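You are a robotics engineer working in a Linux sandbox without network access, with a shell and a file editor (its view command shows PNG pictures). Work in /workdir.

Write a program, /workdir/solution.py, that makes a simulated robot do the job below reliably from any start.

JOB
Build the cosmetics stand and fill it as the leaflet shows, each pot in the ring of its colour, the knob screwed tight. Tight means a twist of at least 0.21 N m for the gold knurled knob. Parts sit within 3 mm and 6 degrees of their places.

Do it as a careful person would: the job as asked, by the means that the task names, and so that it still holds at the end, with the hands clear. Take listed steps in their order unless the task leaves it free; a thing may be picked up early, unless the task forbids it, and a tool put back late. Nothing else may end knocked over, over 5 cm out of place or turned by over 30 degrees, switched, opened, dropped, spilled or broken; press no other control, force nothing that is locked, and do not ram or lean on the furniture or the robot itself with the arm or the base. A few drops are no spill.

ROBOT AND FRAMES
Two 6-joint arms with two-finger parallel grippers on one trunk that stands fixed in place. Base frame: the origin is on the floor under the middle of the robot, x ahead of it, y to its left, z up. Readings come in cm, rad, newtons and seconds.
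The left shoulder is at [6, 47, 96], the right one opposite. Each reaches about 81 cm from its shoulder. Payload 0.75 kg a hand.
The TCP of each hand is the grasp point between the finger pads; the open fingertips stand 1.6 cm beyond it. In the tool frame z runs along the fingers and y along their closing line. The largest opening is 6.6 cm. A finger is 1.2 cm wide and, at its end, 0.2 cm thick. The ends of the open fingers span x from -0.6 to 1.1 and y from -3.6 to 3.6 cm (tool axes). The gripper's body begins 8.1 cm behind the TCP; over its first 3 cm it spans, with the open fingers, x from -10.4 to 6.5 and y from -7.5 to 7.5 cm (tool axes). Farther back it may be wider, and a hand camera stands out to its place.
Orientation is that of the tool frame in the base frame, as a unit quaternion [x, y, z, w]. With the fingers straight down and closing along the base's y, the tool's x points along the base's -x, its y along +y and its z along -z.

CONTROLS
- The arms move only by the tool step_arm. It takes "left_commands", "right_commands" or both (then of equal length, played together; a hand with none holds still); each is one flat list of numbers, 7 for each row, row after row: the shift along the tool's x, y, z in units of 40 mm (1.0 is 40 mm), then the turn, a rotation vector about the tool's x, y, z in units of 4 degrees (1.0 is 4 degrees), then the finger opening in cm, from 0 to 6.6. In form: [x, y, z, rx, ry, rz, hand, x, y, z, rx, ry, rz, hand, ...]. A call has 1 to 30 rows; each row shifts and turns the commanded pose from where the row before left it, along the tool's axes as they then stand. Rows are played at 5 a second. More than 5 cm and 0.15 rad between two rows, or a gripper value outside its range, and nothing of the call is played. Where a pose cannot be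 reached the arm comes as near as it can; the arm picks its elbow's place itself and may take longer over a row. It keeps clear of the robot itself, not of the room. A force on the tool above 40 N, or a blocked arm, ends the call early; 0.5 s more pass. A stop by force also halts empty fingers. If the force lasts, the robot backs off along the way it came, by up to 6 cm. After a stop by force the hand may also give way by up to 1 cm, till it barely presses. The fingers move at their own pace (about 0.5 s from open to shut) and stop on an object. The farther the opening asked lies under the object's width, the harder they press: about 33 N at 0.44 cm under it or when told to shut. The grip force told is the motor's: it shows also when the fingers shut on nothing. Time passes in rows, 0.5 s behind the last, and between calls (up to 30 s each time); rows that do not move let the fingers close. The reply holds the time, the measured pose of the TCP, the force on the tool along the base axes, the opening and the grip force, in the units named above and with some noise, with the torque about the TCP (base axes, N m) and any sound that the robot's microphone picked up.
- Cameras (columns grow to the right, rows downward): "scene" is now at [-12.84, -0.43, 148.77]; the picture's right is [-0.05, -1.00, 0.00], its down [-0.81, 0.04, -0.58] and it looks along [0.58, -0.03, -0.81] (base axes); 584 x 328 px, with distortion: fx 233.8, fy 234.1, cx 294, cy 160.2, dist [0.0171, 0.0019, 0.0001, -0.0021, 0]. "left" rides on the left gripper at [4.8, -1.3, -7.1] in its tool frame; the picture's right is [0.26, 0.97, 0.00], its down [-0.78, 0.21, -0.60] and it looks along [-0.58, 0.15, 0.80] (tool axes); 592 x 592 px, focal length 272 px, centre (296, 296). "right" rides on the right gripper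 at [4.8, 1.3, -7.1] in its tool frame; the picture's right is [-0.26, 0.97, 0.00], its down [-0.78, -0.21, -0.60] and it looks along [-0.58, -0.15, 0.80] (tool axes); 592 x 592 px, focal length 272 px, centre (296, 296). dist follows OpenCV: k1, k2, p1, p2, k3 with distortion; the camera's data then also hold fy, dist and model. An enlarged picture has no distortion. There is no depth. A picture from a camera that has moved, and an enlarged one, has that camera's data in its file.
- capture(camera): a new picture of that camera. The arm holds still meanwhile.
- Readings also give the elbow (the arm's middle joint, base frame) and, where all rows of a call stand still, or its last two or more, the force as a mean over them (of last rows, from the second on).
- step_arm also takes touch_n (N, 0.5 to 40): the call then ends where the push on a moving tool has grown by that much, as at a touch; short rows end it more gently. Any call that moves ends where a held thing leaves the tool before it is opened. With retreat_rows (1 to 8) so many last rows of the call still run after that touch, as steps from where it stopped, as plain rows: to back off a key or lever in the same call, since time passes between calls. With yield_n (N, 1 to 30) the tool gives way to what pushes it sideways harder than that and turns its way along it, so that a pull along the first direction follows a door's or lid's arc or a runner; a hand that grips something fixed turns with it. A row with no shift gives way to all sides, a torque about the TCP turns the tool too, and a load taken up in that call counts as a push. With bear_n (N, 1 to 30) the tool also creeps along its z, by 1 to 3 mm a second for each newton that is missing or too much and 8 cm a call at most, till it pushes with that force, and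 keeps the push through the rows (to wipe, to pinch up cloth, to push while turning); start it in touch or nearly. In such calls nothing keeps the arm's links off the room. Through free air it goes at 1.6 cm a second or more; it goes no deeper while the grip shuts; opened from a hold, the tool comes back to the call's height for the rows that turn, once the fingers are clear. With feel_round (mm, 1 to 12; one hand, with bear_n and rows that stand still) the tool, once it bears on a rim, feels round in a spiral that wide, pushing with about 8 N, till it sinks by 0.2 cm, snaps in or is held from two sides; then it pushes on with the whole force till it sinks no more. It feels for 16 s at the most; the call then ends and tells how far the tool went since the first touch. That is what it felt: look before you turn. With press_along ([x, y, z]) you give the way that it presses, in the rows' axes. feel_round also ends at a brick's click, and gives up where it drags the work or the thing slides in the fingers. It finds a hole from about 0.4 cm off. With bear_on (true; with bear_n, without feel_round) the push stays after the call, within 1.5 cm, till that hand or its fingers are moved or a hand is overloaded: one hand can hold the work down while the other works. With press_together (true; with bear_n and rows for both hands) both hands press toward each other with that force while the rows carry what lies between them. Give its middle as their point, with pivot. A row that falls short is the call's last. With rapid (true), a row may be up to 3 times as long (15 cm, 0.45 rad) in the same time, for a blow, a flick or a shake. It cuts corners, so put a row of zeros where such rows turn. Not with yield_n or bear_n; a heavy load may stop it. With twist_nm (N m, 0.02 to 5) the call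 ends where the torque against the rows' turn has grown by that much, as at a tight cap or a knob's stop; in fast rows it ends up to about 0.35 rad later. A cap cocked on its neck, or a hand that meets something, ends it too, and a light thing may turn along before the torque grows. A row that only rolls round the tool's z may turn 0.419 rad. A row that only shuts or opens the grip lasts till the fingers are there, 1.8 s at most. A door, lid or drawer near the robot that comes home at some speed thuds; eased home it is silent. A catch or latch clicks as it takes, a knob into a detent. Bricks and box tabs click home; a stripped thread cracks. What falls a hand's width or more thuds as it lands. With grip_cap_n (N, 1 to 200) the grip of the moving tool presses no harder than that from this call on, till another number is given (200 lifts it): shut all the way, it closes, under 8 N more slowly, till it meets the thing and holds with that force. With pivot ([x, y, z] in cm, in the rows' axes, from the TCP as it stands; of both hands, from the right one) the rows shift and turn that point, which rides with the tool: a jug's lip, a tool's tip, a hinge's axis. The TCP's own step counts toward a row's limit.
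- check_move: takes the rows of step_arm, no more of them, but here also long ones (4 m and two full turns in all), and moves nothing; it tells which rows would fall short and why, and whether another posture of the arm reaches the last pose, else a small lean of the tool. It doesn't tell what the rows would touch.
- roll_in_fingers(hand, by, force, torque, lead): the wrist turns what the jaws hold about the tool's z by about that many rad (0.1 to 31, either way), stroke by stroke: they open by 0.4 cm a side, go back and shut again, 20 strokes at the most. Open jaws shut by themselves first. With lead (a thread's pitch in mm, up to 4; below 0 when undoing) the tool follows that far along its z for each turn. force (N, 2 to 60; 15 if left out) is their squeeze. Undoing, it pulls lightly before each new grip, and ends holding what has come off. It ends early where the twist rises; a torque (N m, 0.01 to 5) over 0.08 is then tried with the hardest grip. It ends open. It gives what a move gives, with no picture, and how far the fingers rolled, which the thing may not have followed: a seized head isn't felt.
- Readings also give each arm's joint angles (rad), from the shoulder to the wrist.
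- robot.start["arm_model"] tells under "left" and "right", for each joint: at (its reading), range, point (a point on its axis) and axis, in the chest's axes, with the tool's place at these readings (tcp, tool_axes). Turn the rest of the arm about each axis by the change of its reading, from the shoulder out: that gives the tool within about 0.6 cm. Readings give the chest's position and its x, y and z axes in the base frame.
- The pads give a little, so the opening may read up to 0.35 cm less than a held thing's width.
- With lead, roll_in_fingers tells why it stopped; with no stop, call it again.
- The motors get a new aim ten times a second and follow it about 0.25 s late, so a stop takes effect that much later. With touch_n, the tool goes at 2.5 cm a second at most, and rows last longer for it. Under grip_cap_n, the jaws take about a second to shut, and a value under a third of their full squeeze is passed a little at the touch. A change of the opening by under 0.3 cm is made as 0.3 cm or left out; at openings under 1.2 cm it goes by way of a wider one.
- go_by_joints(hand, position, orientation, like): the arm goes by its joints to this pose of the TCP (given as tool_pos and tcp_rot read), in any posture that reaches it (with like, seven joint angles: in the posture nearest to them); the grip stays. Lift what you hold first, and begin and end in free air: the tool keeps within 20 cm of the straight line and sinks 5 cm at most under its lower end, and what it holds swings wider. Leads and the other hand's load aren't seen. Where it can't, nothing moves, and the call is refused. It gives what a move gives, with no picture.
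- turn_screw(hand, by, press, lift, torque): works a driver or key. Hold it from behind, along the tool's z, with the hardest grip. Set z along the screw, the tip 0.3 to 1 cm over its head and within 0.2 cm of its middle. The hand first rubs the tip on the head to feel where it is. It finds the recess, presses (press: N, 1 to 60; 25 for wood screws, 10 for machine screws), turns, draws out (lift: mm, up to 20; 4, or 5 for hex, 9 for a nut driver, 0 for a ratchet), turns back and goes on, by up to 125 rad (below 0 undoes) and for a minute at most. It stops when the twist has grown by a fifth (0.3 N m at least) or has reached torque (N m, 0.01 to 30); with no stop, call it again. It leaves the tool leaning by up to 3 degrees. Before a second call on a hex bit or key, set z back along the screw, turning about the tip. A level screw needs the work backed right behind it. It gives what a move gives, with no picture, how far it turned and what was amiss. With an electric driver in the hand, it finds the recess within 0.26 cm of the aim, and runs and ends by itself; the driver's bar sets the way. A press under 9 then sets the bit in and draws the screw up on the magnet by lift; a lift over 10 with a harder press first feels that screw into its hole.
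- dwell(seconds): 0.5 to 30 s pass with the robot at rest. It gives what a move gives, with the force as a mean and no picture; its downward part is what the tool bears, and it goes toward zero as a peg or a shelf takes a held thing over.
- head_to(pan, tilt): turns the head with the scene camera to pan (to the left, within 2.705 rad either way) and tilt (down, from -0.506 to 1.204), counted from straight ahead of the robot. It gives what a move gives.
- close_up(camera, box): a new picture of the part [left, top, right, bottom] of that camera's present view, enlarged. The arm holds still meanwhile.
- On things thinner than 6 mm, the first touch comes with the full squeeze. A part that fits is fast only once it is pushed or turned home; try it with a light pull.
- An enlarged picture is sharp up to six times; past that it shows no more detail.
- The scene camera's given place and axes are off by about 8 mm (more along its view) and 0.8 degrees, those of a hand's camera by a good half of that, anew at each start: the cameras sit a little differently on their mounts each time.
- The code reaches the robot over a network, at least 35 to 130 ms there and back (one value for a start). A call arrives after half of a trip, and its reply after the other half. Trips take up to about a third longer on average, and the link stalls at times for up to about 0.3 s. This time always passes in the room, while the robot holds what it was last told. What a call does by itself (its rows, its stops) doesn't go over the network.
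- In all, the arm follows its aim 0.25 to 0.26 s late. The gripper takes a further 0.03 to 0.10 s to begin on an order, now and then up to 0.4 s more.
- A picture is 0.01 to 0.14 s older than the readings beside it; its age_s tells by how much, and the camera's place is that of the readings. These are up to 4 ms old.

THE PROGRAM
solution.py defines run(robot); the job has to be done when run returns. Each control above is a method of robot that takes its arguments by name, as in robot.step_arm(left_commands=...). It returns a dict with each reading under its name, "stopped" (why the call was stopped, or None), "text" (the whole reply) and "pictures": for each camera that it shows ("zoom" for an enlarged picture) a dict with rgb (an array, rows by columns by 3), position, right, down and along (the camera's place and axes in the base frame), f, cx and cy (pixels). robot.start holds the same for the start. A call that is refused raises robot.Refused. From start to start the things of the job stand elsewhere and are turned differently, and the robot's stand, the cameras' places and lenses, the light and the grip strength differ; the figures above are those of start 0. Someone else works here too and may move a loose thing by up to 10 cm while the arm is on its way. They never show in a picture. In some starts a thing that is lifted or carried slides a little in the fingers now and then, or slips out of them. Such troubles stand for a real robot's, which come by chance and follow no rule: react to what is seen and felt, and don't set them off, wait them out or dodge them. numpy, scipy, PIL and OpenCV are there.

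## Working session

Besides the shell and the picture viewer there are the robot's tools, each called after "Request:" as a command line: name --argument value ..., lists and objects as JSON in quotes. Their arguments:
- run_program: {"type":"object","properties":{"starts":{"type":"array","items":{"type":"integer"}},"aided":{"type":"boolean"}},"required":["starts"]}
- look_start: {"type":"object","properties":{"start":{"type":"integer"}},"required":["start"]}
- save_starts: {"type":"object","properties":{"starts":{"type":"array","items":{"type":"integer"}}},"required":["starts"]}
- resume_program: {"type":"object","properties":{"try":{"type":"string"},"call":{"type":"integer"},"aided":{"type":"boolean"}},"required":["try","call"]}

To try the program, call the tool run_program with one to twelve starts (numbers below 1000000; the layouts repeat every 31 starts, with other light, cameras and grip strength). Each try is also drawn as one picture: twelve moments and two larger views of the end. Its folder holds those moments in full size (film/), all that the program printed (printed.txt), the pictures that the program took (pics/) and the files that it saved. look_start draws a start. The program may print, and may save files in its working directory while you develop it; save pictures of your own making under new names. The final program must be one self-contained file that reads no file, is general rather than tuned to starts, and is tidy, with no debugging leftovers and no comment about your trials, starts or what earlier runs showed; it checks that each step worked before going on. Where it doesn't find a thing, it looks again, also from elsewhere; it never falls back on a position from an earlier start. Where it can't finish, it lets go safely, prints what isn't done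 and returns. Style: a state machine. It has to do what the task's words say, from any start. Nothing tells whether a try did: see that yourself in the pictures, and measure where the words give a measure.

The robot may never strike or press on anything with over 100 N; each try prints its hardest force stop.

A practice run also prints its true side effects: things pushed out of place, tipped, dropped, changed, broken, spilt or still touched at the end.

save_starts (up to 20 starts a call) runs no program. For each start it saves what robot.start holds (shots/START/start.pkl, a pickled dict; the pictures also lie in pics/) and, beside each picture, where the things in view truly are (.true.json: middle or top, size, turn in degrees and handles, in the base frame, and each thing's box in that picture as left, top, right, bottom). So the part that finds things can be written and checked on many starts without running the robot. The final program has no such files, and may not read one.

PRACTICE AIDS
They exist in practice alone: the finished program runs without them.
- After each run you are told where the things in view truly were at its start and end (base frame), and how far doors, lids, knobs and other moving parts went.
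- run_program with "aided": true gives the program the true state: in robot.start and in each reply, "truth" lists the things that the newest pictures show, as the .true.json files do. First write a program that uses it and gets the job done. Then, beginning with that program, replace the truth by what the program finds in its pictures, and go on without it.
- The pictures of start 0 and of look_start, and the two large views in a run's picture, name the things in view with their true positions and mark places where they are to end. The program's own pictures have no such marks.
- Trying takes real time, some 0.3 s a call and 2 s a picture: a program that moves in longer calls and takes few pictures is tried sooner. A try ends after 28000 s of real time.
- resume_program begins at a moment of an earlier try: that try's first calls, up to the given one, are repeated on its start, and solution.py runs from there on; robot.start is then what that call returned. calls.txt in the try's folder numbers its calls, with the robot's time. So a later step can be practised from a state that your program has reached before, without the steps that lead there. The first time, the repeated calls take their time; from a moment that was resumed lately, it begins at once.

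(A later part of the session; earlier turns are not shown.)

```bash
cd /workdir; cat src/h_plan.py
```

```text
# ------------------------------------------------------------------ planning

@dataclass(eq=False)
class Visit:
    """How an arm takes a part up from a pose, or leaves it there."""
    arm: Arm
    grip: Grip
    place: np.ndarray     # the part's pose, turned about its axis to suit the grip
    rise: float           # the loaded hand goes this far straight up from there, or comes down by it
    back: np.ndarray      # the empty hand goes this way from there, or comes by it
    opening: float
    cost: float

    @property
    def tool(self):
        return self.place @ self.grip.tool

    @property
    def near(self):
        return shift(*self.back) @ self.tool

    @property
    def above(self):
        return shift(z=self.rise) @ self.tool


@dataclass(eq=False)
class Move:
    """A thing's way from one pose to another in one grip: onto the stand, or else onto the mat."""
    thing: Thing
    pick: Visit
    put: Visit
    onto_stand: bool

    @property
    def cost(self):
        return self.pick.grip.cost + 2 * self.thing.failures[self.pick.grip] + self.pick.cost + self.put.cost


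def cheapest(options):
    return min(filter(None, options), key=lambda option: option.cost, default=None)


def line(tool, move, spacing=2.0):
    """Poses along a straight shift."""
    return np.array([shift(*part) @ tool for part in np.linspace(0 * move, move, int(norm(move) / spacing) + 2)])


class Planner:
    """Finds grips, moves and routes in the world as it is known."""

    LEAST_GAP, GOOD_GAP, ROUTE_GAP = 0.2, 0.75, 1.5
    APPROACH, GATE, LIFT = 7.0, 2.2, 4.0

    def __init__(self, world, arms):
        self.world, self.arms, self.picks = world, arms, {}

    def solids(self, arm, world, *without):
        parked = [(Shape(other.bulk(other.park, Arm.OPEN)), np.eye(4)) for other in self.arms if other is not arm]
        return world.solids(without) + parked

    @staticmethod
    def gap(arm, postures, opening, solids, load=()):
        return World.clearance(np.concatenate([arm.bulk(q, opening, load) for q in postures]), solids)

    @staticmethod
    def strain(arm, tools):
        """How awkward each tool pose is: far out, with a twisted wrist or with one finger under the other."""
        q, span = arm.posture(tools), np.linalg.norm(arm.wrist(tools), axis=-1)
        cost = 0.2 * (span - 54).clip(0) + np.abs(q) @ (0, 0, 0, 0.5, 0, 0.3) + 10 * np.abs(tools[..., 2, 1])
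        return np.where(arm.reaches(tools, 0.5), cost, np.inf)

    def way_in(self, arm, grip, place, rise, solids, body, loaded):
        """The best way for the empty hand to a part (its body) and away, given the gap that the loaded hand has."""
        tool, options = place @ grip.tool, []
        for back, room in product((-tool[:3, 2], UP), (1.6, 0.8)):
            opening, tools = min(grip.width + room, Arm.OPEN), line(tool, back * self.APPROACH)
            if arm.reaches(tools).all():
                gap = min(loaded, self.gap(arm, arm.posture(tools), opening, solids + body))
                if gap > self.LEAST_GAP:
                    cost = 4 * max(self.GOOD_GAP - gap, 0)
                    options.append(Visit(arm, grip, place, rise, back * self.APPROACH, opening, cost))
                if gap > min(self.GOOD_GAP, loaded - 0.02):
                    break
        return cheapest(options)

    def visit(self, world, arm, thing, grip, place, rise):
        """The best way for an arm to hold a part at a place with this grip, or None."""
        places, best, solids = place @ thing.kind.turns, None, self.solids(arm, world, thing)
        tools = places @ grip.tool
        strains = np.maximum(self.strain(arm, tools), self.strain(arm, shift(z=rise) @ tools))
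        for k in np.argsort(strains):
            if strains[k] >= (best.cost - 0.2 if best else np.inf):
                break
            loaded = self.gap(arm, arm.posture(line(tools[k], UP * rise)), grip.width, solids)
            if loaded > self.LEAST_GAP:
                option = self.way_in(arm, grip, places[k], rise, solids, [(thing.kind.shape, places[k])], loaded)
                if option:
                    option.cost += strains[k]
                    best = cheapest([best, option])
        return best

    def pick(self, arm, thing, grip):
        if (arm, thing, grip) not in self.picks:
            local = inverse(self.world.foot.pose) @ thing.pose
            on_stand = norm(local[:2, 3]) < FOOT.radius - 1
            rise = max(thing.kind.mouths[0][1] + self.GATE - local[2, 3], self.LIFT) if on_stand else self.LIFT
            self.picks[arm, thing, grip] = self.visit(self.world, arm, thing, grip, thing.pose, rise)
        return self.picks[arm, thing, grip]

    def put(self, world, arm, thing, grip, seat):
        """The best way to a seat on the stand; the knob needs an upright tool to be turned."""
        if thing.kind is KNOB and lean_of(grip.tool) < 172 * DEG:
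            return None
        place = shift(z=thing.kind.drop) @ world.foot.pose @ seat
        return self.visit(world, arm, thing, grip, place, thing.kind.depth - thing.kind.drop + self.GATE)

    def move(self, thing, put, onto_stand):
        """The best move of a thing, given what finds the way to its goal for an arm and a grip."""
        best = None
        for grip, arm in product(thing.kind.grips, self.arms):
            if not best or grip.cost < best.cost - 1:
                pick = self.pick(arm, thing, grip)
                goal = pick and put(arm, grip)
                if goal:
                    best = cheapest([best, Move(thing, pick, goal, onto_stand)])
        return best

    def onto_stand(self, things, world=None):
        """For each free seat that can be served, the best move of one of the things to it."""
        world, moves = world or self.world, []
        for kind in dict.fromkeys(thing.kind for thing in things):
            alike = [thing for thing in things if thing.kind is kind]
            for seat in world.seats(kind):
                put = cache(lambda arm, grip: self.put(world, arm, alike[0], grip, seat))
                moves.append(cheapest(self.move(thing, put, True) for thing in alike))
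        return list(filter(None, moves))

    # ---- moving the stand

    def distances(self, spots):
        return np.array([np.linalg.norm((spots - arm.base[:3, 3])[:, :2], axis=1) for arm in self.arms])

    def stand_spots(self, *without):
        """Of the places to which the stand can go straight: the best for both arms, and the best for each."""
        here, world = self.world.foot.pose[:3, 3], self.world
        grid = level_grid(np.arange(-9, 7.6, 1.5), np.arange(-30, 30.1, 1.5), 0).reshape(-1, 3)
        spots = np.r_[[here], apply(world.mat, grid)]
        points = (world.clutter(*without) - here)[:, :2]
        ways = (spots - here)[:, None, :2]
        along = ((points * ways).sum(2) / ((ways ** 2).sum(2) + 1e-9)).clip(0, 1)
        gaps = np.linalg.norm(points - along[..., None] * ways, axis=2)
        spots = spots[(gaps > np.minimum(FOOT.radius + 1.5, np.linalg.norm(points, axis=1) - 0.05)).all(1)]
        far = self.distances(spots)
        way = 0.05 * np.linalg.norm(spots - here, axis=1)
        return [spots[np.argmin(cost + way)] for cost in (far.max(0).clip(56), *np.abs(far - 48.5))]

    def stand_move(self, options, rise):
        """The first free one of some moves of the stand, each an arm, a grip and the places along the way."""
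        foot = self.world.foot
        for arm, grip, places in options:
            solids = self.solids(arm, self.world, foot)
            loaded = self.gap(arm, arm.posture(places @ grip.tool), grip.width, solids)
            ends = [self.way_in(arm, grip, place, rise, solids, self.world.with_foot_at(
                place @ inverse(places[0]) @ foot.pose).things(self.world.loose), loaded) for place in places[[0, -1]]]
            if all(ends):
                return Move(foot, *ends, False)
        return None

    def haul(self, path):
        """A move of the stand by its post; under a heavy stand the shoulder may give way, but not rise."""
        light, options = self.world.is_light, []
        rise = 3.4 if light else 1.9
        for grip, arm in product(FOOT.grips, self.arms):
            tools = shift(z=rise) @ path[:, None] @ TURNS @ grip.tool
            q = arm.posture(tools)
            possible = (np.abs(np.diff(q, axis=0)).max((0, 2)) < 1) & arm.reaches(tools, 0.5 if light else 2.5).all(0)
            possible &= light | ((np.maximum.accumulate(q[..., 1]) - q[..., 1]).max(0) < 0.015)
            cost = grip.cost + 2 * self.world.foot.failures[grip] + self.strain(arm, tools).max(0)
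            options += [(cost[k], arm, grip, path @ TURNS[k]) for k in np.argsort(cost + 99 * ~possible)[:2] if possible[k]]
        return self.stand_move((option[1:] for option in sorted(options, key=lambda option: option[0])), rise)

    def push(self, path):
        """A move of the stand by a push on its rim."""
        facing = spin(bearing((path[-1] - path[0])[:2, 3]) - yaw_of(path[0]))
        options = [(grip.cost + 2 * self.world.foot.failures[grip] + self.strain(arm, path @ facing @ grip.tool).max(),
                    arm, grip, path @ facing) for grip, arm in product(PUSHES, self.arms)]
        return self.stand_move((option[1:] for option in sorted(options, key=lambda option: option[0])
                                if option[0] < np.inf), 0)

    def toward(self, goal):
        """A move of the stand to a pose, or else part of the way there; a heavy stand is first turned, then pushed."""
        here, means = self.world.foot.pose, self.haul
        if not self.world.is_light:
            if apart(here, goal)[1] > 0.1:
                goal = pose(goal[:3, :3], here[:3, 3])
            else:
                means = self.push
        paths = (np.array([blend(here, goal, share * part) for part in np.linspace(0, 1, 9)])
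                 for share in (1, 0.8, 0.65, 0.5, 0.4, 0.3))
        return next(filter(None, map(means, paths)), None)

    def gain(self, *without):
        """How much nearer to the farther arm the stand could come, if some things were not in its way."""
        now, then = self.distances(np.array([self.world.foot.pose[:3, 3], self.stand_spots(*without)[0]])).max(0)
        return now - then

    def forward(self, things):
        """Moves that bring the stand to where both arms reach it best, or clear its way there."""
        world = self.world
        if self.gain() > 2.5:
            yield self.toward(pose(world.foot.pose[:3, :3], self.stand_spots()[0]))
        if self.gain(*world.loose) > 2.5:
            spot = self.stand_spots(*world.loose)[0]
            blocking = [t for t in world.loose if t.pose is not None and t.kind not in (DIVIDER, WASHER)
                        and norm((t.pose[:3, 3] - spot)[:2]) < FOOT.radius + 1.5 + t.kind.radius]
            yield cheapest(self.onto_stand([thing for thing in things if thing in blocking]))
            for thing in blocking if world.seated(COLUMN) else []:
                yield self.aside(thing, lambda then: norm(thing.pose[:3, 3] - spot) > FOOT.radius + 4 + thing.kind.radius)

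    def other_stand(self, worth, turns):
        """A move of the stand toward the pose at which the world is worth the most, if it is worth anything."""
        here, options = self.world.foot.pose, []
        spots = np.unique([here[:3, 3], *self.stand_spots()], axis=0)
        for spot, turn in product(spots, turns):
            goal = pose(rot_z(turn) @ here[:3, :3], spot)
            distance, angle = apart(here, goal)
            value = worth(self.world.with_foot_at(goal)) if distance > 2 or angle > 0.1 and distance < 0.1 else 0
            if value > 0:
                options.append((0.3 * angle + 0.01 * distance + 0.3 * (distance > 2) - value, goal))
        return next(filter(None, (self.toward(goal) for _, goal in sorted(options, key=lambda option: option[0]))), None)

    # ---- setting a part down elsewhere

    def rests(self, thing, may_lie):
        """Free poses on the mat, well within an arm's reach, upright or lying with the top toward that arm."""
        world, kind = self.world, thing.kind
        edge = MAT_HALF - max(kind.radius, kind.height / 2) - 1
        grid = level_grid(np.linspace(-edge[0], edge[0], 9), np.linspace(-edge[1], edge[1], 25), 0)
        spots = apply(world.mat, grid.reshape(-1, 3))
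        points = np.r_[world.clutter(thing), apply(world.foot.pose, FOOT.outline)]
        room = np.linalg.norm((spots[:, None] - points)[..., :2], axis=2).min(1) - kind.radius
        room = np.minimum(room, np.linalg.norm(spots - world.foot.pose[:3, 3], axis=1) - FOOT.radius - kind.radius)
        far, upright, lying = self.distances(spots), [], []
        for arm, distance in zip(self.arms, far):
            for cost in (np.abs(distance - 48), np.maximum(distance + 12, far.max(0))):
                cost = np.where(room > 3, cost - 2 * room.clip(max=7), np.inf)
                for _ in range(2):
                    k = cost.argmin()
                    if cost[k] < np.inf:
                        upright += [pose(rot_z(a), spots[k]) for a in ([0, 0.5, 1.0] if kind.folds else [0])]
                        rot = rot_z(bearing(arm.base[:3, 3] - spots[k])) @ rot_y(np.pi / 2)
                        lying.append(pose(rot, spots[k] + UP * kind.radius - rot @ kind.middle))
                    cost[np.linalg.norm(spots - spots[k], axis=1) < 6] = np.inf
        return upright + (lying if may_lie and kind.can_lie else [])

    def aside(self, thing, helps):
        """A move of a thing to a place on the mat from which it helps, as judged by a planner that sees it there."""
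        start = thing.pose
        for rest in self.rests(thing, lean_of(thing.pose) > 1):
            move = self.move(thing, lambda arm, grip: self.visit(self.world, arm, thing, grip, rest, self.LIFT), False)
            if move:
                thing.pose = rest
                helped = helps(Planner(self.world, self.arms))
                thing.pose = start
                if helped:
                    return move
        return None

    def from_hand(self, move, grip, may_seat):
        """A new goal for a part that is held in this grip: a seat if it may have one, or else a place on the mat."""
        world, thing, arm = self.world, move.thing, move.pick.arm
        seats = world.seats(thing.kind) if may_seat and thing in world.due() else []
        options = [(put, True) for put in [cheapest(self.put(world, arm, thing, grip, seat) for seat in seats)]]
        rests = chain([] if thing.kind.can_lie else [move.pick.place], self.rests(thing, True), [move.pick.place])
        for put, onto_stand in chain(options, ((self.visit(world, arm, thing, grip, r, self.LIFT), False) for r in rests)):
            if put and self.route(arm, arm.joints, arm.posture(put.above), grip.width, thing, inverse(grip.tool)):
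                return Move(thing, move.pick, put, onto_stand)
        return None

    # ---- what to do next

    def can_pick(self, thing):
        return any(self.pick(arm, thing, grip) for grip, arm in product(thing.kind.grips, self.arms))

    def can_put(self, thing, world):
        return any(self.put(world, arm, thing, grip, seat)
                   for seat, grip, arm in product(world.seats(thing.kind), thing.kind.grips[:4], self.arms))

    def next_moves(self, things):
        """Moves that bring one of the things nearer to its seat, the better ones first; None for those that fail."""
        if self.world.is_light:
            yield from self.forward(things)
        yield from sorted(self.onto_stand(things), key=lambda move: move.cost)
        free = [thing for thing in things if self.can_pick(thing)]
        standing = [thing for thing in free if lean_of(thing.pose) < 1]
        turns = np.arange(-150, 181, 30) * DEG if things[0].kind.folds or things[0].kind in (*POTS, LIPSTICK) else [0]
        if standing:
            yield self.other_stand(lambda world: sum(1 - 0.08 * move.cost for move in self.onto_stand(standing, world)), turns)
        for thing in free:
            if thing not in standing:
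                yield self.aside(thing, lambda then: lean_of(thing.pose) < 1 or then.onto_stand([thing]))
            if self.can_put(thing, self.world):
                yield self.aside(thing, lambda then: then.onto_stand([thing]))
            else:
                yield self.other_stand(lambda world: self.can_put(thing, world), turns)
        for thing in things:
            others = [t for t in self.world.loose if t is not thing and t.pose is not None]
            for other in sorted(others, key=lambda t: apart(t.pose, thing.pose)[0])[:3]:
                yield self.aside(other, lambda then: then.can_pick(thing) and thing not in free or then.onto_stand([thing]))

    # ---- routes

    def route(self, arm, start, goal, opening, thing=None, hold=None):
        """Postures that take an arm, with a thing that it may hold, up from its place, over the parts and down again."""
        solids = self.solids(arm, self.world, thing)
        above = solids + [(World.LAYER, self.world.mat)]
        load = np.insert(apply(hold, thing.kind.outline), 3, 0.2, axis=1) if thing else ()

        def length(*postures):
            return np.linalg.norm(np.diff(postures, axis=0) * (60, 60, 40, 20, 25, 15), axis=1).sum()

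        def gap(a, b, among):
            return self.gap(arm, np.linspace(a, b, int(length(a, b) / 2.5) + 2), opening, among, load)

        def ways_up(q, shifts):
            tool, least, found = arm.tool(q), min(gap(q, q, solids) - 0.2, self.ROUTE_GAP), []
            for move in shifts:
                raised = shift(*rot_z(q[0]) @ move) @ tool
                p = arm.posture(raised)
                if (not any(move) or arm.reaches(raised)) and gap(p, p, above) > self.ROUTE_GAP:
                    found.append((p, cache(lambda p=p: gap(q, p, solids) > least)))
            return found

        for shifts in (((0, -3, -8), (0,), (0, 4, 8, 13, 19, 26)), ((0, -5, -14), (-8, 0, 8), (0, 7, 15))):
            ends = product(ways_up(start, product(*shifts)), ways_up(goal, product(*shifts)))
            routes = [([start, a, *via, b, goal], free_a, free_b)
                      for (a, free_a), (b, free_b) in ends for via in ([], [arm.park])]
            for postures, free_a, free_b in sorted(routes, key=lambda route: length(*route[0])):
                over = zip(postures[1:-2], postures[2:-1])
                if free_a() and free_b() and all(gap(a, b, above) > self.ROUTE_GAP for a, b in over):
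                    return [b for a, b in zip(postures, postures[1:]) if length(a, b) > 0.1] or [goal]
        return None

    def has_routes(self, move):
        """Whether the arm finds its ways to a move's start, and on from there."""
        pick, put, arm = move.pick, move.put, move.pick.arm
        near, lifted, gate = arm.posture(np.array([pick.near, pick.above, put.above]))
        return bool(self.route(arm, arm.park, near, pick.opening) and (
            move.thing is self.world.foot
            or self.route(arm, lifted, gate, pick.grip.width, move.thing, inverse(pick.grip.tool))))

    def next_move(self, things):
        return next((move for move in self.next_moves(things) if move and self.has_routes(move)), None)
```

```bash
cd /workdir; sed -n 1,330p src/i_job.py
```

```text
# ------------------------------------------------------------------ the job

class State(Enum):
    STOW = auto()
    LOCATE = auto()
    CALIBRATE = auto()
    SURVEY = auto()
    SEARCH = auto()
    CHOOSE = auto()
    HAUL = auto()
    PUSH = auto()
    PICK = auto()
    CARRY = auto()
    INSERT = auto()
    REPLAN = auto()
    SET_DOWN = auto()
    SCREW = auto()
    TIGHTEN = auto()
    RELEASE = auto()
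    RECOVER = auto()
    GIVE_UP = auto()
    FINISH = auto()


class Job:
    """The state machine: each state is the method of its name, and returns the next state."""

    SEEN = 0.45           # the least share of a thing's edges that a picture has to show
    TIGHT = 0.21          # the twist in N m that the knob has to take
    PATIENCE = 12         # troubles and moves that may pass with no part getting onto the stand
    SEARCH_ORDER = [TRAY, DISH, DIVIDER, *POTS, LIPSTICK, COLUMN, SPACER, WASHER, KNOB]

    def __init__(self, robot):
        self.robot, self.world = robot, World()
        self.arms = [Arm(robot, side, robot.start["chest position"]) for side in ("left", "right")]
        self.head = None
        self.calibrated = False
        self.move = None          # the move that is under way
        self.hold = None          # the pose of its thing in the tool's frame, while it is held
        self.way_out = None       # a tool pose straight toward which the working arm gets clear
        self.failed = None        # the state in which the last trouble came
        self.setbacks = 0

    def run(self, state=State.STOW):
        while state:
            if self.setbacks > self.PATIENCE + 5:
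                state = State.GIVE_UP
            try:
                state = getattr(self, state.name.lower())()
            except Trouble as trouble:
                print(f"{state.name.lower()}: {trouble}")
                self.failed, self.setbacks = state, self.setbacks + 1
                state = None if state is State.GIVE_UP else State.RECOVER
        missing = Counter(thing.kind.name for thing in self.world.loose)
        print("not done: " + ", ".join(f"{count} x {name}" for name, count in missing.items()) if missing else "done")

    @property
    def planner(self):
        return Planner(self.world, self.arms)

    @property
    def arm(self):
        return self.move.pick.arm

    @property
    def thing(self):
        return self.move.thing

    @property
    def held(self):
        """The pose of the thing in the hand."""
        return self.arm.pose @ self.hold

    def go(self, arm, posture):
        """Takes an arm, with what it holds, on a free way to a posture."""
        if self.hold is not None and arm is self.arm:
            route = self.planner.route(arm, arm.joints, posture, arm.width, self.thing, self.hold)
        else:
            route = self.planner.route(arm, arm.joints, posture, max(arm.opening, arm.width))
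        if not route:
            raise Trouble(f"there is no free way for the {arm.side} arm")
        arm.travel(route)

    def park(self, keep=None):
        for arm in self.arms:
            if arm is not keep and np.abs(arm.joints - arm.park).max() > 0.15:
                self.go(arm, arm.park)

    # ---- getting to know the place

    def stow(self):
        for arm in self.arms:
            arm.stow()
            arm.find_mount()
        return State.LOCATE

    def overview(self):
        corners = np.array(list(product((19, 80), (-56, 60), (74, 82))))
        return self.head.look(corners, 3, 2)

    def locate(self):
        self.head = Head(self.robot, pan=0.1 * (0, 1, -1)[self.setbacks % 3])
        world, view = self.world, self.overview()
        world.foot.pose, world.mat = None, find_mat(view)
        if world.mat is None:
            raise Trouble("the mat is not to be seen")
        foot = Finder(world, view).find(world.foot, self.SEEN)
        if foot is None:
            raise Trouble("the stand's foot is not to be seen")
        world.foot.pose = upright(foot, MAT)
        fit = Fitter([view], world.stand(), middle=UP * 2).find(world.foot.pose, spread(1.5, 1.0, 1.0, 2), 5)
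        self.head.correction = world.foot.pose @ inverse(fit.pose)
        view.pose = self.head.correction @ view.pose
        guess = upright(self.head.correction @ world.mat, MAT)
        world.mat = Fitter([view], [(World.MAT_SHAPE, np.eye(4))]).find(guess, spread(1, 0, 0, 2)).pose
        world.rings = Finder(world, view).ring_colours()
        return State.CALIBRATE

    def calibrate(self):
        world = self.world
        for arm in self.arms:
            calibration, solids = Calibration(arm, world.foot.pose), world.solids()

            def is_free(q):
                balls = arm.bulk(q, Arm.OPEN)
                return (balls[:-6, 2] - balls[:-6, 3]).min() > 100 and world.clearance(balls + (0, 0, 0, 2), solids) > 2.5

            postures = calibration.viewpoints(is_free, 11)
            wanted, spare = postures[:7], postures[7:]
            while wanted:
                q = wanted.pop(np.argmin([np.abs(p - arm.joints).max() for p in wanted]))
                direct = all(is_free(p) for p in np.linspace(arm.joints, q, 9)[1:-1])
                arm.travel([q] if direct else [arm.park, q])
                whole, screens = arm.look(), [arm.screen()]
                doubt = spread(2, 1.5, 3.5) if len(calibration.sightings) < 3 else spread(1, 1, 2)
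                fit = Fitter([whole], world.stand(), screens, UP * 2).find(world.foot.pose, doubt, 5)
                near = arm.look(apply(fit.pose, FOOT.outline[FOOT.outline[:, 2] < 11]), 0.5)
                fit = Fitter([whole, near], world.stand(), screens, UP * 2).refine(fit.pose, fit.pose, spread(1, 1, 3))
                if fit.match > 0.55:
                    calibration.add(near, fit.pose)
                if not wanted and spare and calibration.agreeing() < 6:
                    wanted.append(spare.pop(0))
            arm.travel([arm.park])
            if calibration.agreeing() < 4:
                raise Trouble(f"the {arm.side} hand's views of the foot do not agree")
        self.calibrated = True
        return State.SURVEY

    def survey(self):
        """Checks in a picture of the table that all is where it was, and looks for what is not."""
        world = self.world
        self.park()
        finder = Finder(world, self.overview(), mirages=world.mirages)
        stand = finder.stand(self.SEEN)
        if stand is None:
            raise Trouble("the stand is not to be seen")
        world.foot.pose = stand
        if self.hold is not None:
            self.thing.pose = self.held
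        for thing in world.loose:
            if thing.pose is not None and not self.holds(thing):
                thing.pose = finder.confirm(thing, self.SEEN)
        self.find_missing(finder)
        if self.hold is not None:
            return State.REPLAN
        if not world.due() or self.setbacks > self.PATIENCE:
            return State.FINISH
        return State.CHOOSE if self.ready() else State.SEARCH

    def holds(self, thing):
        return self.hold is not None and thing is self.thing

    def ready(self):
        """The parts that are due and whose places are known."""
        return [thing for thing in self.world.due() if thing.pose is not None]

    def find_missing(self, finder):
        for thing in sorted(self.world.loose, key=lambda t: self.SEARCH_ORDER.index(t.kind)):
            if thing.pose is None:
                thing.pose = finder.find(thing, self.SEEN)

    def search(self):
        """Looks over the table with the hands' cameras till a part that is due shows."""
        for radius, arm in product((27, 47), self.arms):
            self.park(arm)
            for waist in np.array([-0.2, -0.65, -1.05]) * arm.hand:
                tool = arm.base @ spin(waist) @ pose(rot_y(np.pi - 0.3), (radius, 0, 8))
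                if self.planner.route(arm, arm.joints, arm.posture(tool), Arm.OPEN):
                    arm.opening = Arm.OPEN
                    self.go(arm, arm.posture(tool))
                    self.find_missing(Finder(self.world, arm.look(), [arm.screen()]))
                    if self.ready():
                        return State.CHOOSE
        self.setbacks += 3
        raise Trouble(f"the {self.world.due()[0].kind.name} is not to be seen")

    def doubt(self, thing):
        """Forgets where a part was seen."""
        self.world.mirages.append((thing.kind, thing.pose))
        thing.pose = None

    # ---- one move

    def choose(self):
        things = self.ready()
        self.move = self.planner.next_move(things)
        if not self.move:
            for thing in things:
                self.doubt(thing)
            raise Trouble(f"there is no way to move the {things[0].kind.name}")
        self.setbacks += not self.move.onto_stand
        self.park(self.arm)
        if self.thing is not self.world.foot:
            return State.PICK
        return State.PUSH if self.move.pick.grip in PUSHES else State.HAUL

    def sight_stand(self, arm, views, doubt):
        """Puts the stand's pose right by what a hand's camera shows."""
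        world = self.world
        others = world.screens([world.foot]) + [arm.screen()]
        fit = Fitter(views, world.stand(), others, UP * 2).find(world.foot.pose, doubt)
        if fit.count > 60:
            if fit.match < self.SEEN + 0.1:
                raise Trouble("the stand is not where it was")
            world.foot.pose = fit.pose
        return fit

    def sight(self, arm, views, thing, doubt):
        """A part's pose, near the known one, by what a hand's camera shows."""
        others = self.world.screens([thing]) + [arm.screen()]
        return Fitter(views, [(thing.kind.shape, np.eye(4))], others, thing.kind.middle).find(thing.pose, doubt)

    def approach(self, visit):
        arm = visit.arm
        arm.opening = visit.opening
        self.go(arm, arm.posture(visit.near))
        self.way_out = visit.near

    def reach(self, visit):
        """Takes the hand from its way in to the thing."""
        arm, tool, way = visit.arm, visit.tool, -unit(visit.back)
        arm.settle(np.eye(4), shift(*way * -3.5) @ tool, (0.2, 0.12, 0.3), way, rounds=4)
        for short, step in ((0.9, 1.0), (0.3, 0.35), (0.0, 0.35)):
            left = (tool - arm.pose)[:3, 3]
            if left @ way > short + 0.1:
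                arm.glide(left - way * short, step=step)
        if apart(arm.pose, tool)[0] > 0.45:
            raise Trouble(f"the hand does not get to the {self.thing.kind.name}")

    def grasp(self, visit):
        arm = visit.arm
        self.reach(visit)
        hold = inverse(arm.pose) @ visit.place
        hold[1, 3] = inverse(visit.grip.tool)[1, 3]
        arm.grip(0.0, grip_cap_n=self.thing.kind.squeeze)
        if not max(-0.45, Arm.EMPTY - visit.grip.width) < arm.width - visit.grip.width < 0.3:
            raise Trouble(f"the {self.thing.kind.name} is not well in the hand")
        self.hold = hold

    @property
    def has_slipped(self):
        return self.arm.width < max(Arm.EMPTY, 0.3 * self.move.pick.grip.width)

    def check_grip(self):
        if self.has_slipped:
            raise Trouble(f"the {self.thing.kind.name} has slipped out")

    def let_go(self, visit):
        arm = visit.arm
        arm.grip(visit.opening)
        self.hold, self.way_out = None, shift(*visit.back) @ arm.pose
        arm.glide(UP * Arm.SLACK * 0.7, visit.back)
        self.way_out = None

    def approach_stand(self):
        """Takes the hand near the stand, and returns the move's starting place in the foot's frame."""
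        visit, foot = self.move.pick, self.world.foot
        known = inverse(foot.pose) @ visit.place
        self.approach(visit)
        self.sight_stand(self.arm, [self.arm.look()], spread(0.5, 0.1, 0.3, 2))
        visit.place = foot.pose @ known
        return known

    def push(self):
        """Slides the stand over the mat, with the shut fingers against its rim."""
        move, arm, foot = self.move, self.arm, self.world.foot
        self.approach_stand()
        arm.grip(0.0)
        self.reach(move.pick)
        start, way = foot.pose, (move.put.place - move.pick.place)[:3, 3] * (1, 1, 0)
        try:
            for tool in line(move.pick.tool, way + unit(way), 1.5)[1:]:
                arm.glide((tool - arm.pose)[:3, 3], step=0.5)
                if apart(arm.pose, tool)[0] > 3.5:
                    raise Trouble("the stand does not slide")
        finally:
            foot.pose = shift(*(arm.pose - move.pick.tool)[:3, 3] * (1, 1, 0)) @ start
            arm.draw(-unit(way) * 1.5)
            self.way_out = None
            arm.draw(move.put.back)
        with suppress(Trouble):
            self.sight_stand(arm, [arm.look()], spread(1.5, 0.1, 0.3, 10))
        return State.SURVEY

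    def haul(self):
        """Lifts the stand a little by its post, and sets it down elsewhere."""
        move, arm, foot = self.move, self.arm, self.world.foot
        known = self.approach_stand()
        self.grasp(move.pick)
        low = arm.pose[2, 3]
        arm.draw(UP * move.pick.rise, step=0.7)
        self.check_grip()
        foot.pose = move.put.place @ inverse(known)
        arm.steer(shift(z=arm.pose[2, 3] - low) @ move.put.place @ inverse(self.hold), step=0.8)
        self.bring_down(low)
        foot.pose = upright(self.held @ inverse(known), MAT)
        self.let_go(move.put)
        with suppress(Trouble):
            self.sight_stand(arm, [arm.look()], spread(1.0, 0.1, 0.3, 8))
        return State.SURVEY

    def bring_down(self, height):
        """Lowers the hand to a height, or till its load stands."""
        arm = self.arm
        arm.glide(-UP * (0.5 * Arm.SLACK + max(arm.pose[2, 3] - height - 0.5, 0)), step=0.5)
        for _ in range(8):
            before = arm.pose[2, 3]
            if before < height + 0.1:
```

```bash
cd /workdir; sed -n 331,620p src/i_job.py; cat dev/hooks.py; cat dev/tr.sh dev/seg.sh build.sh
```

```text
                return
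            arm.glide(-UP * 0.4, step=0.3)
            if before - arm.pose[2, 3] < 0.15 and before < height + 0.8:
                return

    def pick(self):
        visit, arm, thing = self.move.pick, self.arm, self.thing
        known, lying = inverse(thing.pose) @ visit.place, lean_of(thing.pose) > 1
        self.approach(visit)
        view = arm.look(apply(thing.pose, thing.kind.outline), 2.0)
        fit = self.sight(arm, [view], thing, spread(0.6, 0.1 if thing.kind is DIVIDER else 0.4, 2,
                                                    5 if thing.kind.folds or lying else 0))
        if fit.match < self.SEEN:
            self.doubt(thing)
            thing.pose = Finder(self.world, arm.look(), [arm.screen()]).find(thing, self.SEEN + 0.1)
            if thing.pose is None:
                raise Trouble(f"the {thing.kind.name} is not where it was")
            self.way_out, self.setbacks = None, self.setbacks + 1
            return State.CHOOSE
        distance, angle = apart(thing.pose, fit.pose)
        thing.pose = fit.pose
        if distance > 1.2 or angle > 9 * DEG:
            self.way_out, self.setbacks = None, self.setbacks + 1
            return State.CHOOSE
        visit.place = thing.pose @ known
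        self.grasp(visit)
        self.way_out = shift(z=visit.rise) @ arm.pose
        if thing.kind is KNOB and self.move.onto_stand and apart(self.held, self.goal())[0] < 1.2:
            return State.SCREW
        arm.draw(UP * visit.rise)
        self.way_out = None
        self.check_grip()
        return State.CARRY

    def carry(self):
        self.go(self.arm, self.arm.posture(self.move.put.above))
        self.way_out = self.move.put.above
        self.check_grip()
        return State.INSERT if self.move.onto_stand else State.SET_DOWN

    def measure(self, doubt):
        """Finds how the part lies in the hand, and where the stand is."""
        arm, thing = self.arm, self.thing
        points = apply(self.held, thing.kind.outline)
        views = [arm.look(), arm.look(np.r_[points, points - UP * 2], 0.5)]
        thing.pose = self.held
        for wide in (doubt, 1.0):
            fit = self.sight(arm, views, thing, spread(wide, wide, 12 * wide))
            if fit.match > self.SEEN:
                break
        else:
            raise Trouble(f"the {thing.kind.name} is not to be seen in the hand")
        thing.pose, self.hold = fit.pose, inverse(arm.pose) @ fit.pose
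        if self.move.onto_stand:
            self.sight_stand(arm, views, spread(2 * doubt, 0.1, 0.2, 12 * doubt))
            for host in self.world.parts:
                if (host.kind, thing.kind) in ((COLUMN, DIVIDER), (TRAY, LIPSTICK)):
                    self.sight_seat(arm, views, host, host.seat, spread(0.05, 0, 0, 1))

    def sight_seat(self, arm, views, thing, seat, doubt):
        """Puts a part on the stand, as near to a seat as the views show it."""
        foot = self.world.foot.pose
        thing.seat, thing.pose = None, foot @ seat
        fit = self.sight(arm, views, thing, doubt)
        found = inverse(foot) @ fit.pose if fit.match > self.SEEN else seat
        thing.seat = upright(found, seat[2, 3])
        return fit

    def seat(self):
        """The seat that the held part is to take, in the foot's frame."""
        wanted = inverse(self.world.foot.pose) @ self.move.put.place
        return min(self.world.seats(self.thing.kind), key=lambda seat: apart(seat, wanted)[0])

    def goal(self):
        """The pose that the held part is to take."""
        place = self.world.foot.pose @ self.seat() if self.move.onto_stand else self.move.put.place
        return self.thing.kind.turned_like(place, self.held)

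    def height(self):
        """How far the held part is over its goal."""
        return (self.held - self.goal())[2, 3]

    def lead(self, x):
        """A frame in the part at x along its seat, and its goal, which leaves that end of the part some room."""
        goal = self.goal()
        frame = inverse(goal) @ self.world.foot.pose @ self.seat() @ shift(x) if x else np.eye(4)
        return frame, goal @ frame @ shift(-0.1 * np.sign(x))

    def aside(self, x):
        """The level shift that brings the held part's point at x over its goal."""
        frame, goal = self.lead(x)
        return (goal - self.held @ frame)[:3, 3] * (1, 1, 0)

    def lower(self, height, step, x=0.0):
        """Takes the held part down to a height over its goal, and tells whether it gets there."""
        while self.height() > height + 0.1:
            before = self.height()
            down = min(before - height + 0.05, 3.0)
            self.arm.glide(self.aside(x) * 0.7 * (down > 1.5) - UP * down, step=step)
            if before - self.height() < 0.6 * down - 0.1:
                return self.height() < height + 0.2
        return True

    def line_up(self, x, height):
        """Holds the part squarely over its goal, by its point at x."""
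        kind = self.thing.kind
        for room in (1.4, 1.9, 1.9):
            frame, goal = self.lead(x)
            self.arm.settle(self.hold @ frame, shift(z=height) @ goal, kind.play)
            self.measure(0.1)
            frame, goal = self.lead(x)
            miss = inverse(shift(z=height) @ goal) @ self.held @ frame
            if norm(miss[:3, 3] / kind.play) < room and lean_of(miss) < 1.5 * DEG:
                return

    def enter(self, x, top, free):
        """Brings the held part into a guide that begins this high over its seat; free is whether it is in none yet."""
        kind, inside = self.thing.kind, max(top - 0.6, self.thing.kind.drop)
        for _ in range(5):
            if free:
                self.line_up(x, top + 0.7)
            elif not self.lower(top + 0.4, 1.0, x):
                break
            if not self.lower(inside, 0.3, x):
                self.arm.feel(3, 6)
            if self.height() < top - 0.15 and self.lower(inside, 0.3, x):
                self.measure(0.15)
                if self.height() < inside + 0.25 and apart(self.held, self.goal())[1] < 4 * DEG:
                    return
            self.arm.draw(UP * (top + 1.2 - self.height()), step=0.7)
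            self.measure(0.3)
            if not free:
                self.arm.glide(self.aside(x) * 1.5 - UP * Arm.SLACK)
        raise Trouble(f"the {kind.name} does not go in")

    def insert(self):
        kind = self.thing.kind
        self.measure(0.3)
        distance, angle = apart(self.hold, inverse(self.move.put.grip.tool))
        if distance > 0.6 or angle > 5 * DEG:
            return State.REPLAN
        for number, (x, mouth) in enumerate(kind.mouths):
            self.enter(x, mouth - kind.level, number == 0)
        if not (self.lower(kind.drop + 0.5, 1.0, x) and self.lower(kind.drop, 0.3, x)):
            raise Trouble(f"the {kind.name} sticks on its way down")
        return State.SCREW if kind is KNOB else State.RELEASE

    def replan(self):
        """Finds a goal for the part as it lies in the hand: its seat, or else a place on the mat."""
        move, self.way_out = self.move, None
        self.thing.pose = self.held
        grip = Grip(inverse(self.hold), move.pick.grip.width, 0.0)
        may_seat = self.thing.failures[move.pick.grip] < 2 and self.setbacks <= self.PATIENCE
        self.move = self.planner.from_hand(move, grip, may_seat) or move
        if self.move is move:
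            raise Trouble(f"there is no place for the {self.thing.kind.name}")
        return State.CARRY

    def set_down(self):
        with suppress(Trouble):
            self.measure(0.3)
        self.arm.settle(self.hold, shift(z=1.0) @ self.goal(), (0.5, 0.5, 0.4), rounds=3)
        self.lower(-0.05, 0.4)
        return State.RELEASE

    def regrip(self, angle):
        """Lets the knob go, turns the wrist back to an angle, sees how high the knob is and grips it again."""
        arm, knob, grip = self.arm, self.thing, self.move.put.grip
        height = self.height()
        knob.pose, self.hold = self.held, None
        arm.grip(grip.width + 2)
        arm.roll(angle)
        views = [arm.look(), arm.look(apply(knob.pose, KNOB.outline), 1.5)]
        self.sight_stand(arm, views, spread(0.3, 0.1, 0.2, 2))
        knob.pose = self.world.foot.pose @ shift(z=KNOB.level + height)
        fit = self.sight(arm, views, knob, spread(0.03, 0.15))
        if fit.match < self.SEEN:
            raise Trouble("the knob is not to be seen on the post")
        knob.pose = fit.pose
        off = (knob.pose @ grip.tool - arm.pose)[:3, 3]
        if norm(off[:2]) > 0.4 or abs(off[2]) > 1.2:
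            raise Trouble("the hand has left the knob's middle")
        if abs(off[2]) > 0.2:
            arm.glide(UP * off[2], step=0.3)
        self.hold = inverse(arm.pose) @ knob.pose
        arm.grip(0.0)
        self.check_grip()

    def screw(self):
        """Turns the knob down by one stroke of the wrist: pressed on till the thread has it, slowly near its seat."""
        arm, before, seated = self.arm, self.height(), False
        if before > KNOB.drop - 0.15:
            arm.roll(Arm.STROKE, 0.25, twist_nm=0.2, bear_n=4)
            arm.glide(UP * 0.5 * Arm.SLACK)
        elif before > 0.2:
            arm.roll(Arm.STROKE, twist_nm=0.2)
        else:
            seated = not arm.roll(Arm.STROKE, 0.09, twist_nm=0.12)
        self.regrip(0.0 if seated else -Arm.STROKE)
        self.setbacks += before - self.height() < 0.02
        return State.TIGHTEN if seated else State.SCREW

    def tighten(self):
        """Turns the seated knob on in small steps, till two readings show that it is well over tight."""
        twists = [0.0]
        for angle in np.arange(1, 26) * 0.04:
            self.arm.roll(angle, 0.021)
            twists = sorted([*twists, self.arm.twist])
            if twists[-2] > 1.5 * self.TIGHT:
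                break
        if twists[-2] < 1.2 * self.TIGHT:
            raise Trouble("the knob does not get tight")
        return State.RELEASE

    def release(self):
        """Lets the part go, and looks whether it stays where it should."""
        arm, thing, onto_stand = self.arm, self.thing, self.move.onto_stand
        seat, thing.pose = onto_stand and self.seat(), self.goal()
        self.let_go(self.move.put)
        views = [arm.look(), arm.look(apply(thing.pose, thing.kind.outline), 1.0)]
        if onto_stand:
            self.sight_stand(arm, views, spread(0.3, 0.1, 0.2, 1.5))
        yaw = 4 * bool(thing.kind.folds)
        loose = self.sight(arm, views, thing, spread(0.3, 0.3, 3, yaw))
        if onto_stand:
            fit = self.sight_seat(arm, views, thing, seat, spread(0.15, 0.04, 0.5, yaw))
            distance, angle = apart(seat, thing.seat)
            if fit.match > max(self.SEEN, 0.78 * loose.match) and distance < 0.27 and angle < 5 * DEG:
                self.setbacks = 0
                return State.SURVEY
        thing.seat, thing.pose = None, loose.pose if loose.match > self.SEEN else None
        if onto_stand or thing.pose is None:
            raise Trouble(f"the {thing.kind.name} is not in its place")
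        return State.SURVEY

    # ---- when a step has not worked

    def recover(self):
        """Gets the working hand clear, with the part if it still has it."""
        for arm in self.arms:
            arm.call("dwell", seconds=0.5)
        if not self.calibrated:
            return State.STOW
        if self.failed in (State.HAUL, State.PUSH, State.PICK, State.CARRY, State.INSERT, State.RELEASE):
            self.thing.failures[self.move.pick.grip] += 1
        if self.hold is not None and self.thing is self.world.foot:
            self.bring_down((self.world.foot.pose @ self.move.pick.grip.tool)[2, 3])
            self.let_go(self.move.put)
        elif self.hold is not None and self.failed in (State.SCREW, State.TIGHTEN):
            self.thing.pose, self.hold = self.held, None
        elif self.hold is not None and self.has_slipped:
            if self.failed is State.INSERT:
                return State.RELEASE
            self.hold = self.thing.pose = None
        if self.way_out is not None:
            way_out, self.way_out = self.way_out, None
            if self.hold is None:
                self.arm.grip(self.move.pick.opening)
            self.arm.glide((way_out - self.arm.pose)[:3, 3] + UP * Arm.SLACK, step=1.0)
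        return State.SURVEY

    def give_up(self):
        """Lets what is still in a hand down till it stands, before the hand opens."""
        if self.hold is not None:
            with suppress(Trouble):
                self.arm.glide(UP * (TABLE - self.arm.pose[2, 3]), touch_n=6)
            self.arm.grip(min(self.arm.width + 1.5, Arm.OPEN))
            self.hold = None
            self.arm.glide(UP * 15)
        self.park()

    def finish(self):
        self.park()


def run(robot):
    Job(robot).run()


# ---- dev hooks: tracing, snapshots, resume
import pickle, os, time, sys
_T0=time.time()
class Proxy:
    def __init__(s,robot,n=0): s.r=robot; s.n=n; s.start=robot.start; s.Refused=robot.Refused; s.last=dict(robot.start); s.last.setdefault('time',-1)
    def __getattr__(s,k):
        def f(**a):
            s.n+=1; r=getattr(s.r,k)(**a); s.last=r if 'time' in r else s.last; return r
        return f
_KINDS=[FOOT]+[k for st in LEAFLET for k in st]
def _key(o):
    for i,k in enumerate(_KINDS):
        if o is k: return ('kind',i)
        if o is k.shape: return ('shape',i)
        if type(o) is Grip and o in PUSHES: return ('push',PUSHES.index(o))
        if type(o) is Grip:
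            for j,g in enumerate(k.grips):
                if o is g: return ('grip',i,j)
class _P(pickle.Pickler):
    def persistent_id(s,o):
        if type(o) is Proxy: return ('robot',)
        if type(o) in (Kind,Shape,Grip): return _key(o)
        if isinstance(o,type) and o.__module__==Job.__module__: return ('cls',o.__name__)
class _U(pickle.Unpickler):
    def persistent_load(s,p):
        if p[0]=='robot': return s.robot
        if p[0]=='cls': return globals()[p[1]]
        if p[0]=='push': return PUSHES[p[1]]
        k=_KINDS[p[1]]
        return k if p[0]=='kind' else k.shape if p[0]=='shape' else k.grips[min(p[2],len(k.grips)-1)]
_log=open('trace.txt','w') if os.getcwd().startswith('/workdir/runs') else None
def T(*a):
    if _log: print(*a,file=_log,flush=True)
def _r(x,n=2): return np.round(np.asarray(x,float),n).tolist()
def _desc(m):
    t=round(180-lean_of(m.pick.grip.tool)/DEG)
    if m.thing.kind is FOOT: return 'HAUL %s%d to (%.0f,%.0f) %+.0f'%(m.pick.arm.side[0],t,*m.put.place[:2,3],wrap(yaw_of(m.put.place)-yaw_of(m.pick.place))/DEG)
    return '%s%s %s%d cost %.1f from %s lean %d'%('' if m.onto_stand else 'ASIDE ',m.thing.kind.name,m.pick.arm.side[0],t,m.cost,_r(m.pick.place[:3,3],1),lean_of(m.pick.place)/DEG)
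_n=[0]
def _wrap_fit(name):
    orig=getattr(Job,name)
    def f(self,arm,views,*a,**k):
        th=a[0] if name=='sight' else self.world.foot; before=th.pose
        bodies=[(th.kind.shape,np.eye(4))] if name=='sight' else self.world.stand()
        others=(self.world.screens([th]) if name=='sight' else [(t.kind.shape,t.pose) for t in self.world.loose if t.pose is not None])+[arm.screen()]
        fit=None
        try:
            fit=orig(self,arm,views,*a,**k); return fit
        finally:
            _n[0]+=1; P=fit.pose if fit else before; st=step_between(before,P,apply(before,th.kind.middle))
            T('   fit%03d'%_n[0],th.kind.name,'m%.2f n%d'%(fit.match,fit.count) if fit else 'FAILED','moved',_r(st[:3]),_r(st[3:]/DEG,1),'doubt mm',_r(fit.doubt[:3]*10) if fit else '')
            os.makedirs('fits',exist_ok=True)
            with open('fits/%03d.pk'%_n[0],'wb') as o:
                _P(o).dump(dict(views=[(cv2.imencode('.png',v.rgb)[1],v.f,v.centre,v.pose,arm.pose) for v in views],name=th.kind.name,bodies=bodies,others=others[:-1] and [(s,p) for s,p in others if _key(s)],width=arm.width,side=arm.side,before=before,pose=P,match=fit and fit.match))
    setattr(Job,name,f)
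_wrap_fit('sight'); _wrap_fit('sight_stand')
_settle=Arm.settle
def settle(self,frame,target,play,*a,**k):
    n=self.robot.n; r=_settle(self,frame,target,play,*a,**k); m=inverse(target)@self.pose@frame
    T('   settle',r,'rounds',self.robot.n-n,'miss',_r(m[:3,3]),_r(vector_of(m[:3,:3])/DEG,1)); return r
Arm.settle=settle
_job=[None]
_glide=Arm.glide
def glide(self,*m,**k):
    a=self.pose; _glide(self,*m,**k); j=_job[0]; ex=''
    if j.hold is not None and j.move.onto_stand:
        d=inverse(j.goal())@j.held; ex='rel goal %s %s'%(_r(d[:3,3]),_r(vector_of(d[:3,:3])/DEG,1))
    T('   glide c%d'%self.robot.n,_r(sum(m)),'got',_r((self.pose-a)[:3,3]),'F',_r(self.robot.last[self.side+'_wrist_force'],0),'w',self.width,ex)
Arm.glide=glide
_feel=Arm.feel
def feel(self,*a):
    try: _feel(self,*a)
    finally:
        j=_job[0]; d=inverse(j.goal())@j.held; t=self.robot.last['text']
        T('   feel c%d t%.0f'%(self.robot.n,self.robot.last['time']),'rel goal %s %s'%(_r(d[:3,3]),_r(vector_of(d[:3,:3])/DEG,1)),'F',_r(self.robot.last[self.side+'_wrist_force'],0),t.split('time:')[0].replace(chr(10),' ')[:400],'|',t.split(chr(10))[-1][:300])
Arm.feel=feel
_roll=Arm.roll
def roll(self,a,*p,**k):
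    r=_roll(self,a,*p,**k); j=_job[0]
    T('   roll c%d t%.0f'%(self.robot.n,self.robot.last['time']),_r(a),k,r,'q',_r(self.joints[5]),'twist',_r(self.twist),'F',_r(self.robot.last[self.side+'_wrist_force'],0),'h',_r(j.height()) if j.hold is not None else '',self.robot.last['stopped'] or '', *[v for k,v in self.robot.last.items() if 'sound' in k or 'hear' in k]); return r
Arm.roll=roll
_grip=Arm.grip
def grip(self,o,**k):
    a=self.pose; _grip(self,o,**k); T('   grip',o,'->',self.width,self.robot.last[self.side+'_grip_force'],'tool moved',_r((self.pose-a)[:3,3]))
Arm.grip=grip
def _wrap_state(st):
    name=st.name.lower(); orig=getattr(Job,name)
    def f(self):
        if self._depth: return orig(self)
        os.makedirs('snap',exist_ok=True)
        with open('snap/%04d_%s.pk'%(self.robot.n,st.name),'wb') as o:
            hw=self.head and self.head.whole
            if hw: hw._gaps=None; hw.tone=hw.slope=hw.facing=None
            _P(o).dump(dict(vars(self)))
        T('%s c%d t%.0f real%.0f'%(st.name,self.robot.n,self.robot.last['time'],time.time()-_T0),_desc(self.move) if name in('pick','haul','push') else '')
        if OPT.get('stop') and OPT['stop'](self,st): return None
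        self._depth=1
        try: return orig(self)
        except Trouble as e:
            T('  TROUBLE',e); raise
        finally: self._depth=0
    setattr(Job,name,f)
Job._depth=0
for _s in State: _wrap_state(_s)
OPT={}
if os.path.exists('/workdir/dev/opt.py'): exec(open('/workdir/dev/opt.py').read())
def run(robot):
    px=Proxy(robot)
    if robot.start.get('time',9)>0.5:
        f=OPT['resume']; px.n=int(os.path.basename(f)[:4]); u=_U(open(f,'rb')); u.robot=px; d=u.load()
        job=Job.__new__(Job); vars(job).update(dict(calibrated=True,failed=None,setbacks=0)); vars(job).update(d); vars(job.world).setdefault('mirages',[]); job._depth=0; _job[0]=job
        for t in job.world.parts+[job.world.foot]: vars(t).setdefault('failures',Counter())
        T('resumed',f,'time',px.last['time'])
        for a in job.arms: a.take_readings(robot.start) if a.side+'_tool_pos' in robot.start else None
        if OPT.get('patch'): OPT['patch'](job)
        job.run(State[OPT.get('state') or os.path.basename(f)[5:-3]])
    else:
        job=_job[0]=Job(px); job.run()
    T('END c%d t%.0f real%.0f'%(px.n,px.last['time'],time.time()-_T0))
#!/bin/sh
# tr.sh RUN [pattern]: short trace
f=$(ls -d /workdir/runs/$1*/trace.txt | head -1); grep -E "${2:-^PICK|^HAUL|^PUSH|TROUBLE|^END|^REPLAN|^SEARCH}" $f | cut -c1-170
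#!/bin/sh
# seg.sh RUN from_call to_call : trace between two state lines
f=$(ls -d /workdir/runs/$1*/trace.txt | head -1)
awk -v a=$2 -v b=$3 '/^[A-Z]/{c=substr($2,2)+0} c>=a&&c<=b{print}' $f | sed 's/doubt mm.*//; s/ real[0-9]*//; s/, / /g; s/rel goal/rel/' | cut -c1-${4:-150}
#!/bin/sh
# build.sh [extra dev files...] -> solution.py
cd /workdir; cat src/*.py "$@" > solution.py; python3 -c "import ast;ast.parse(open('solution.py').read())"; wc -l solution.py
```

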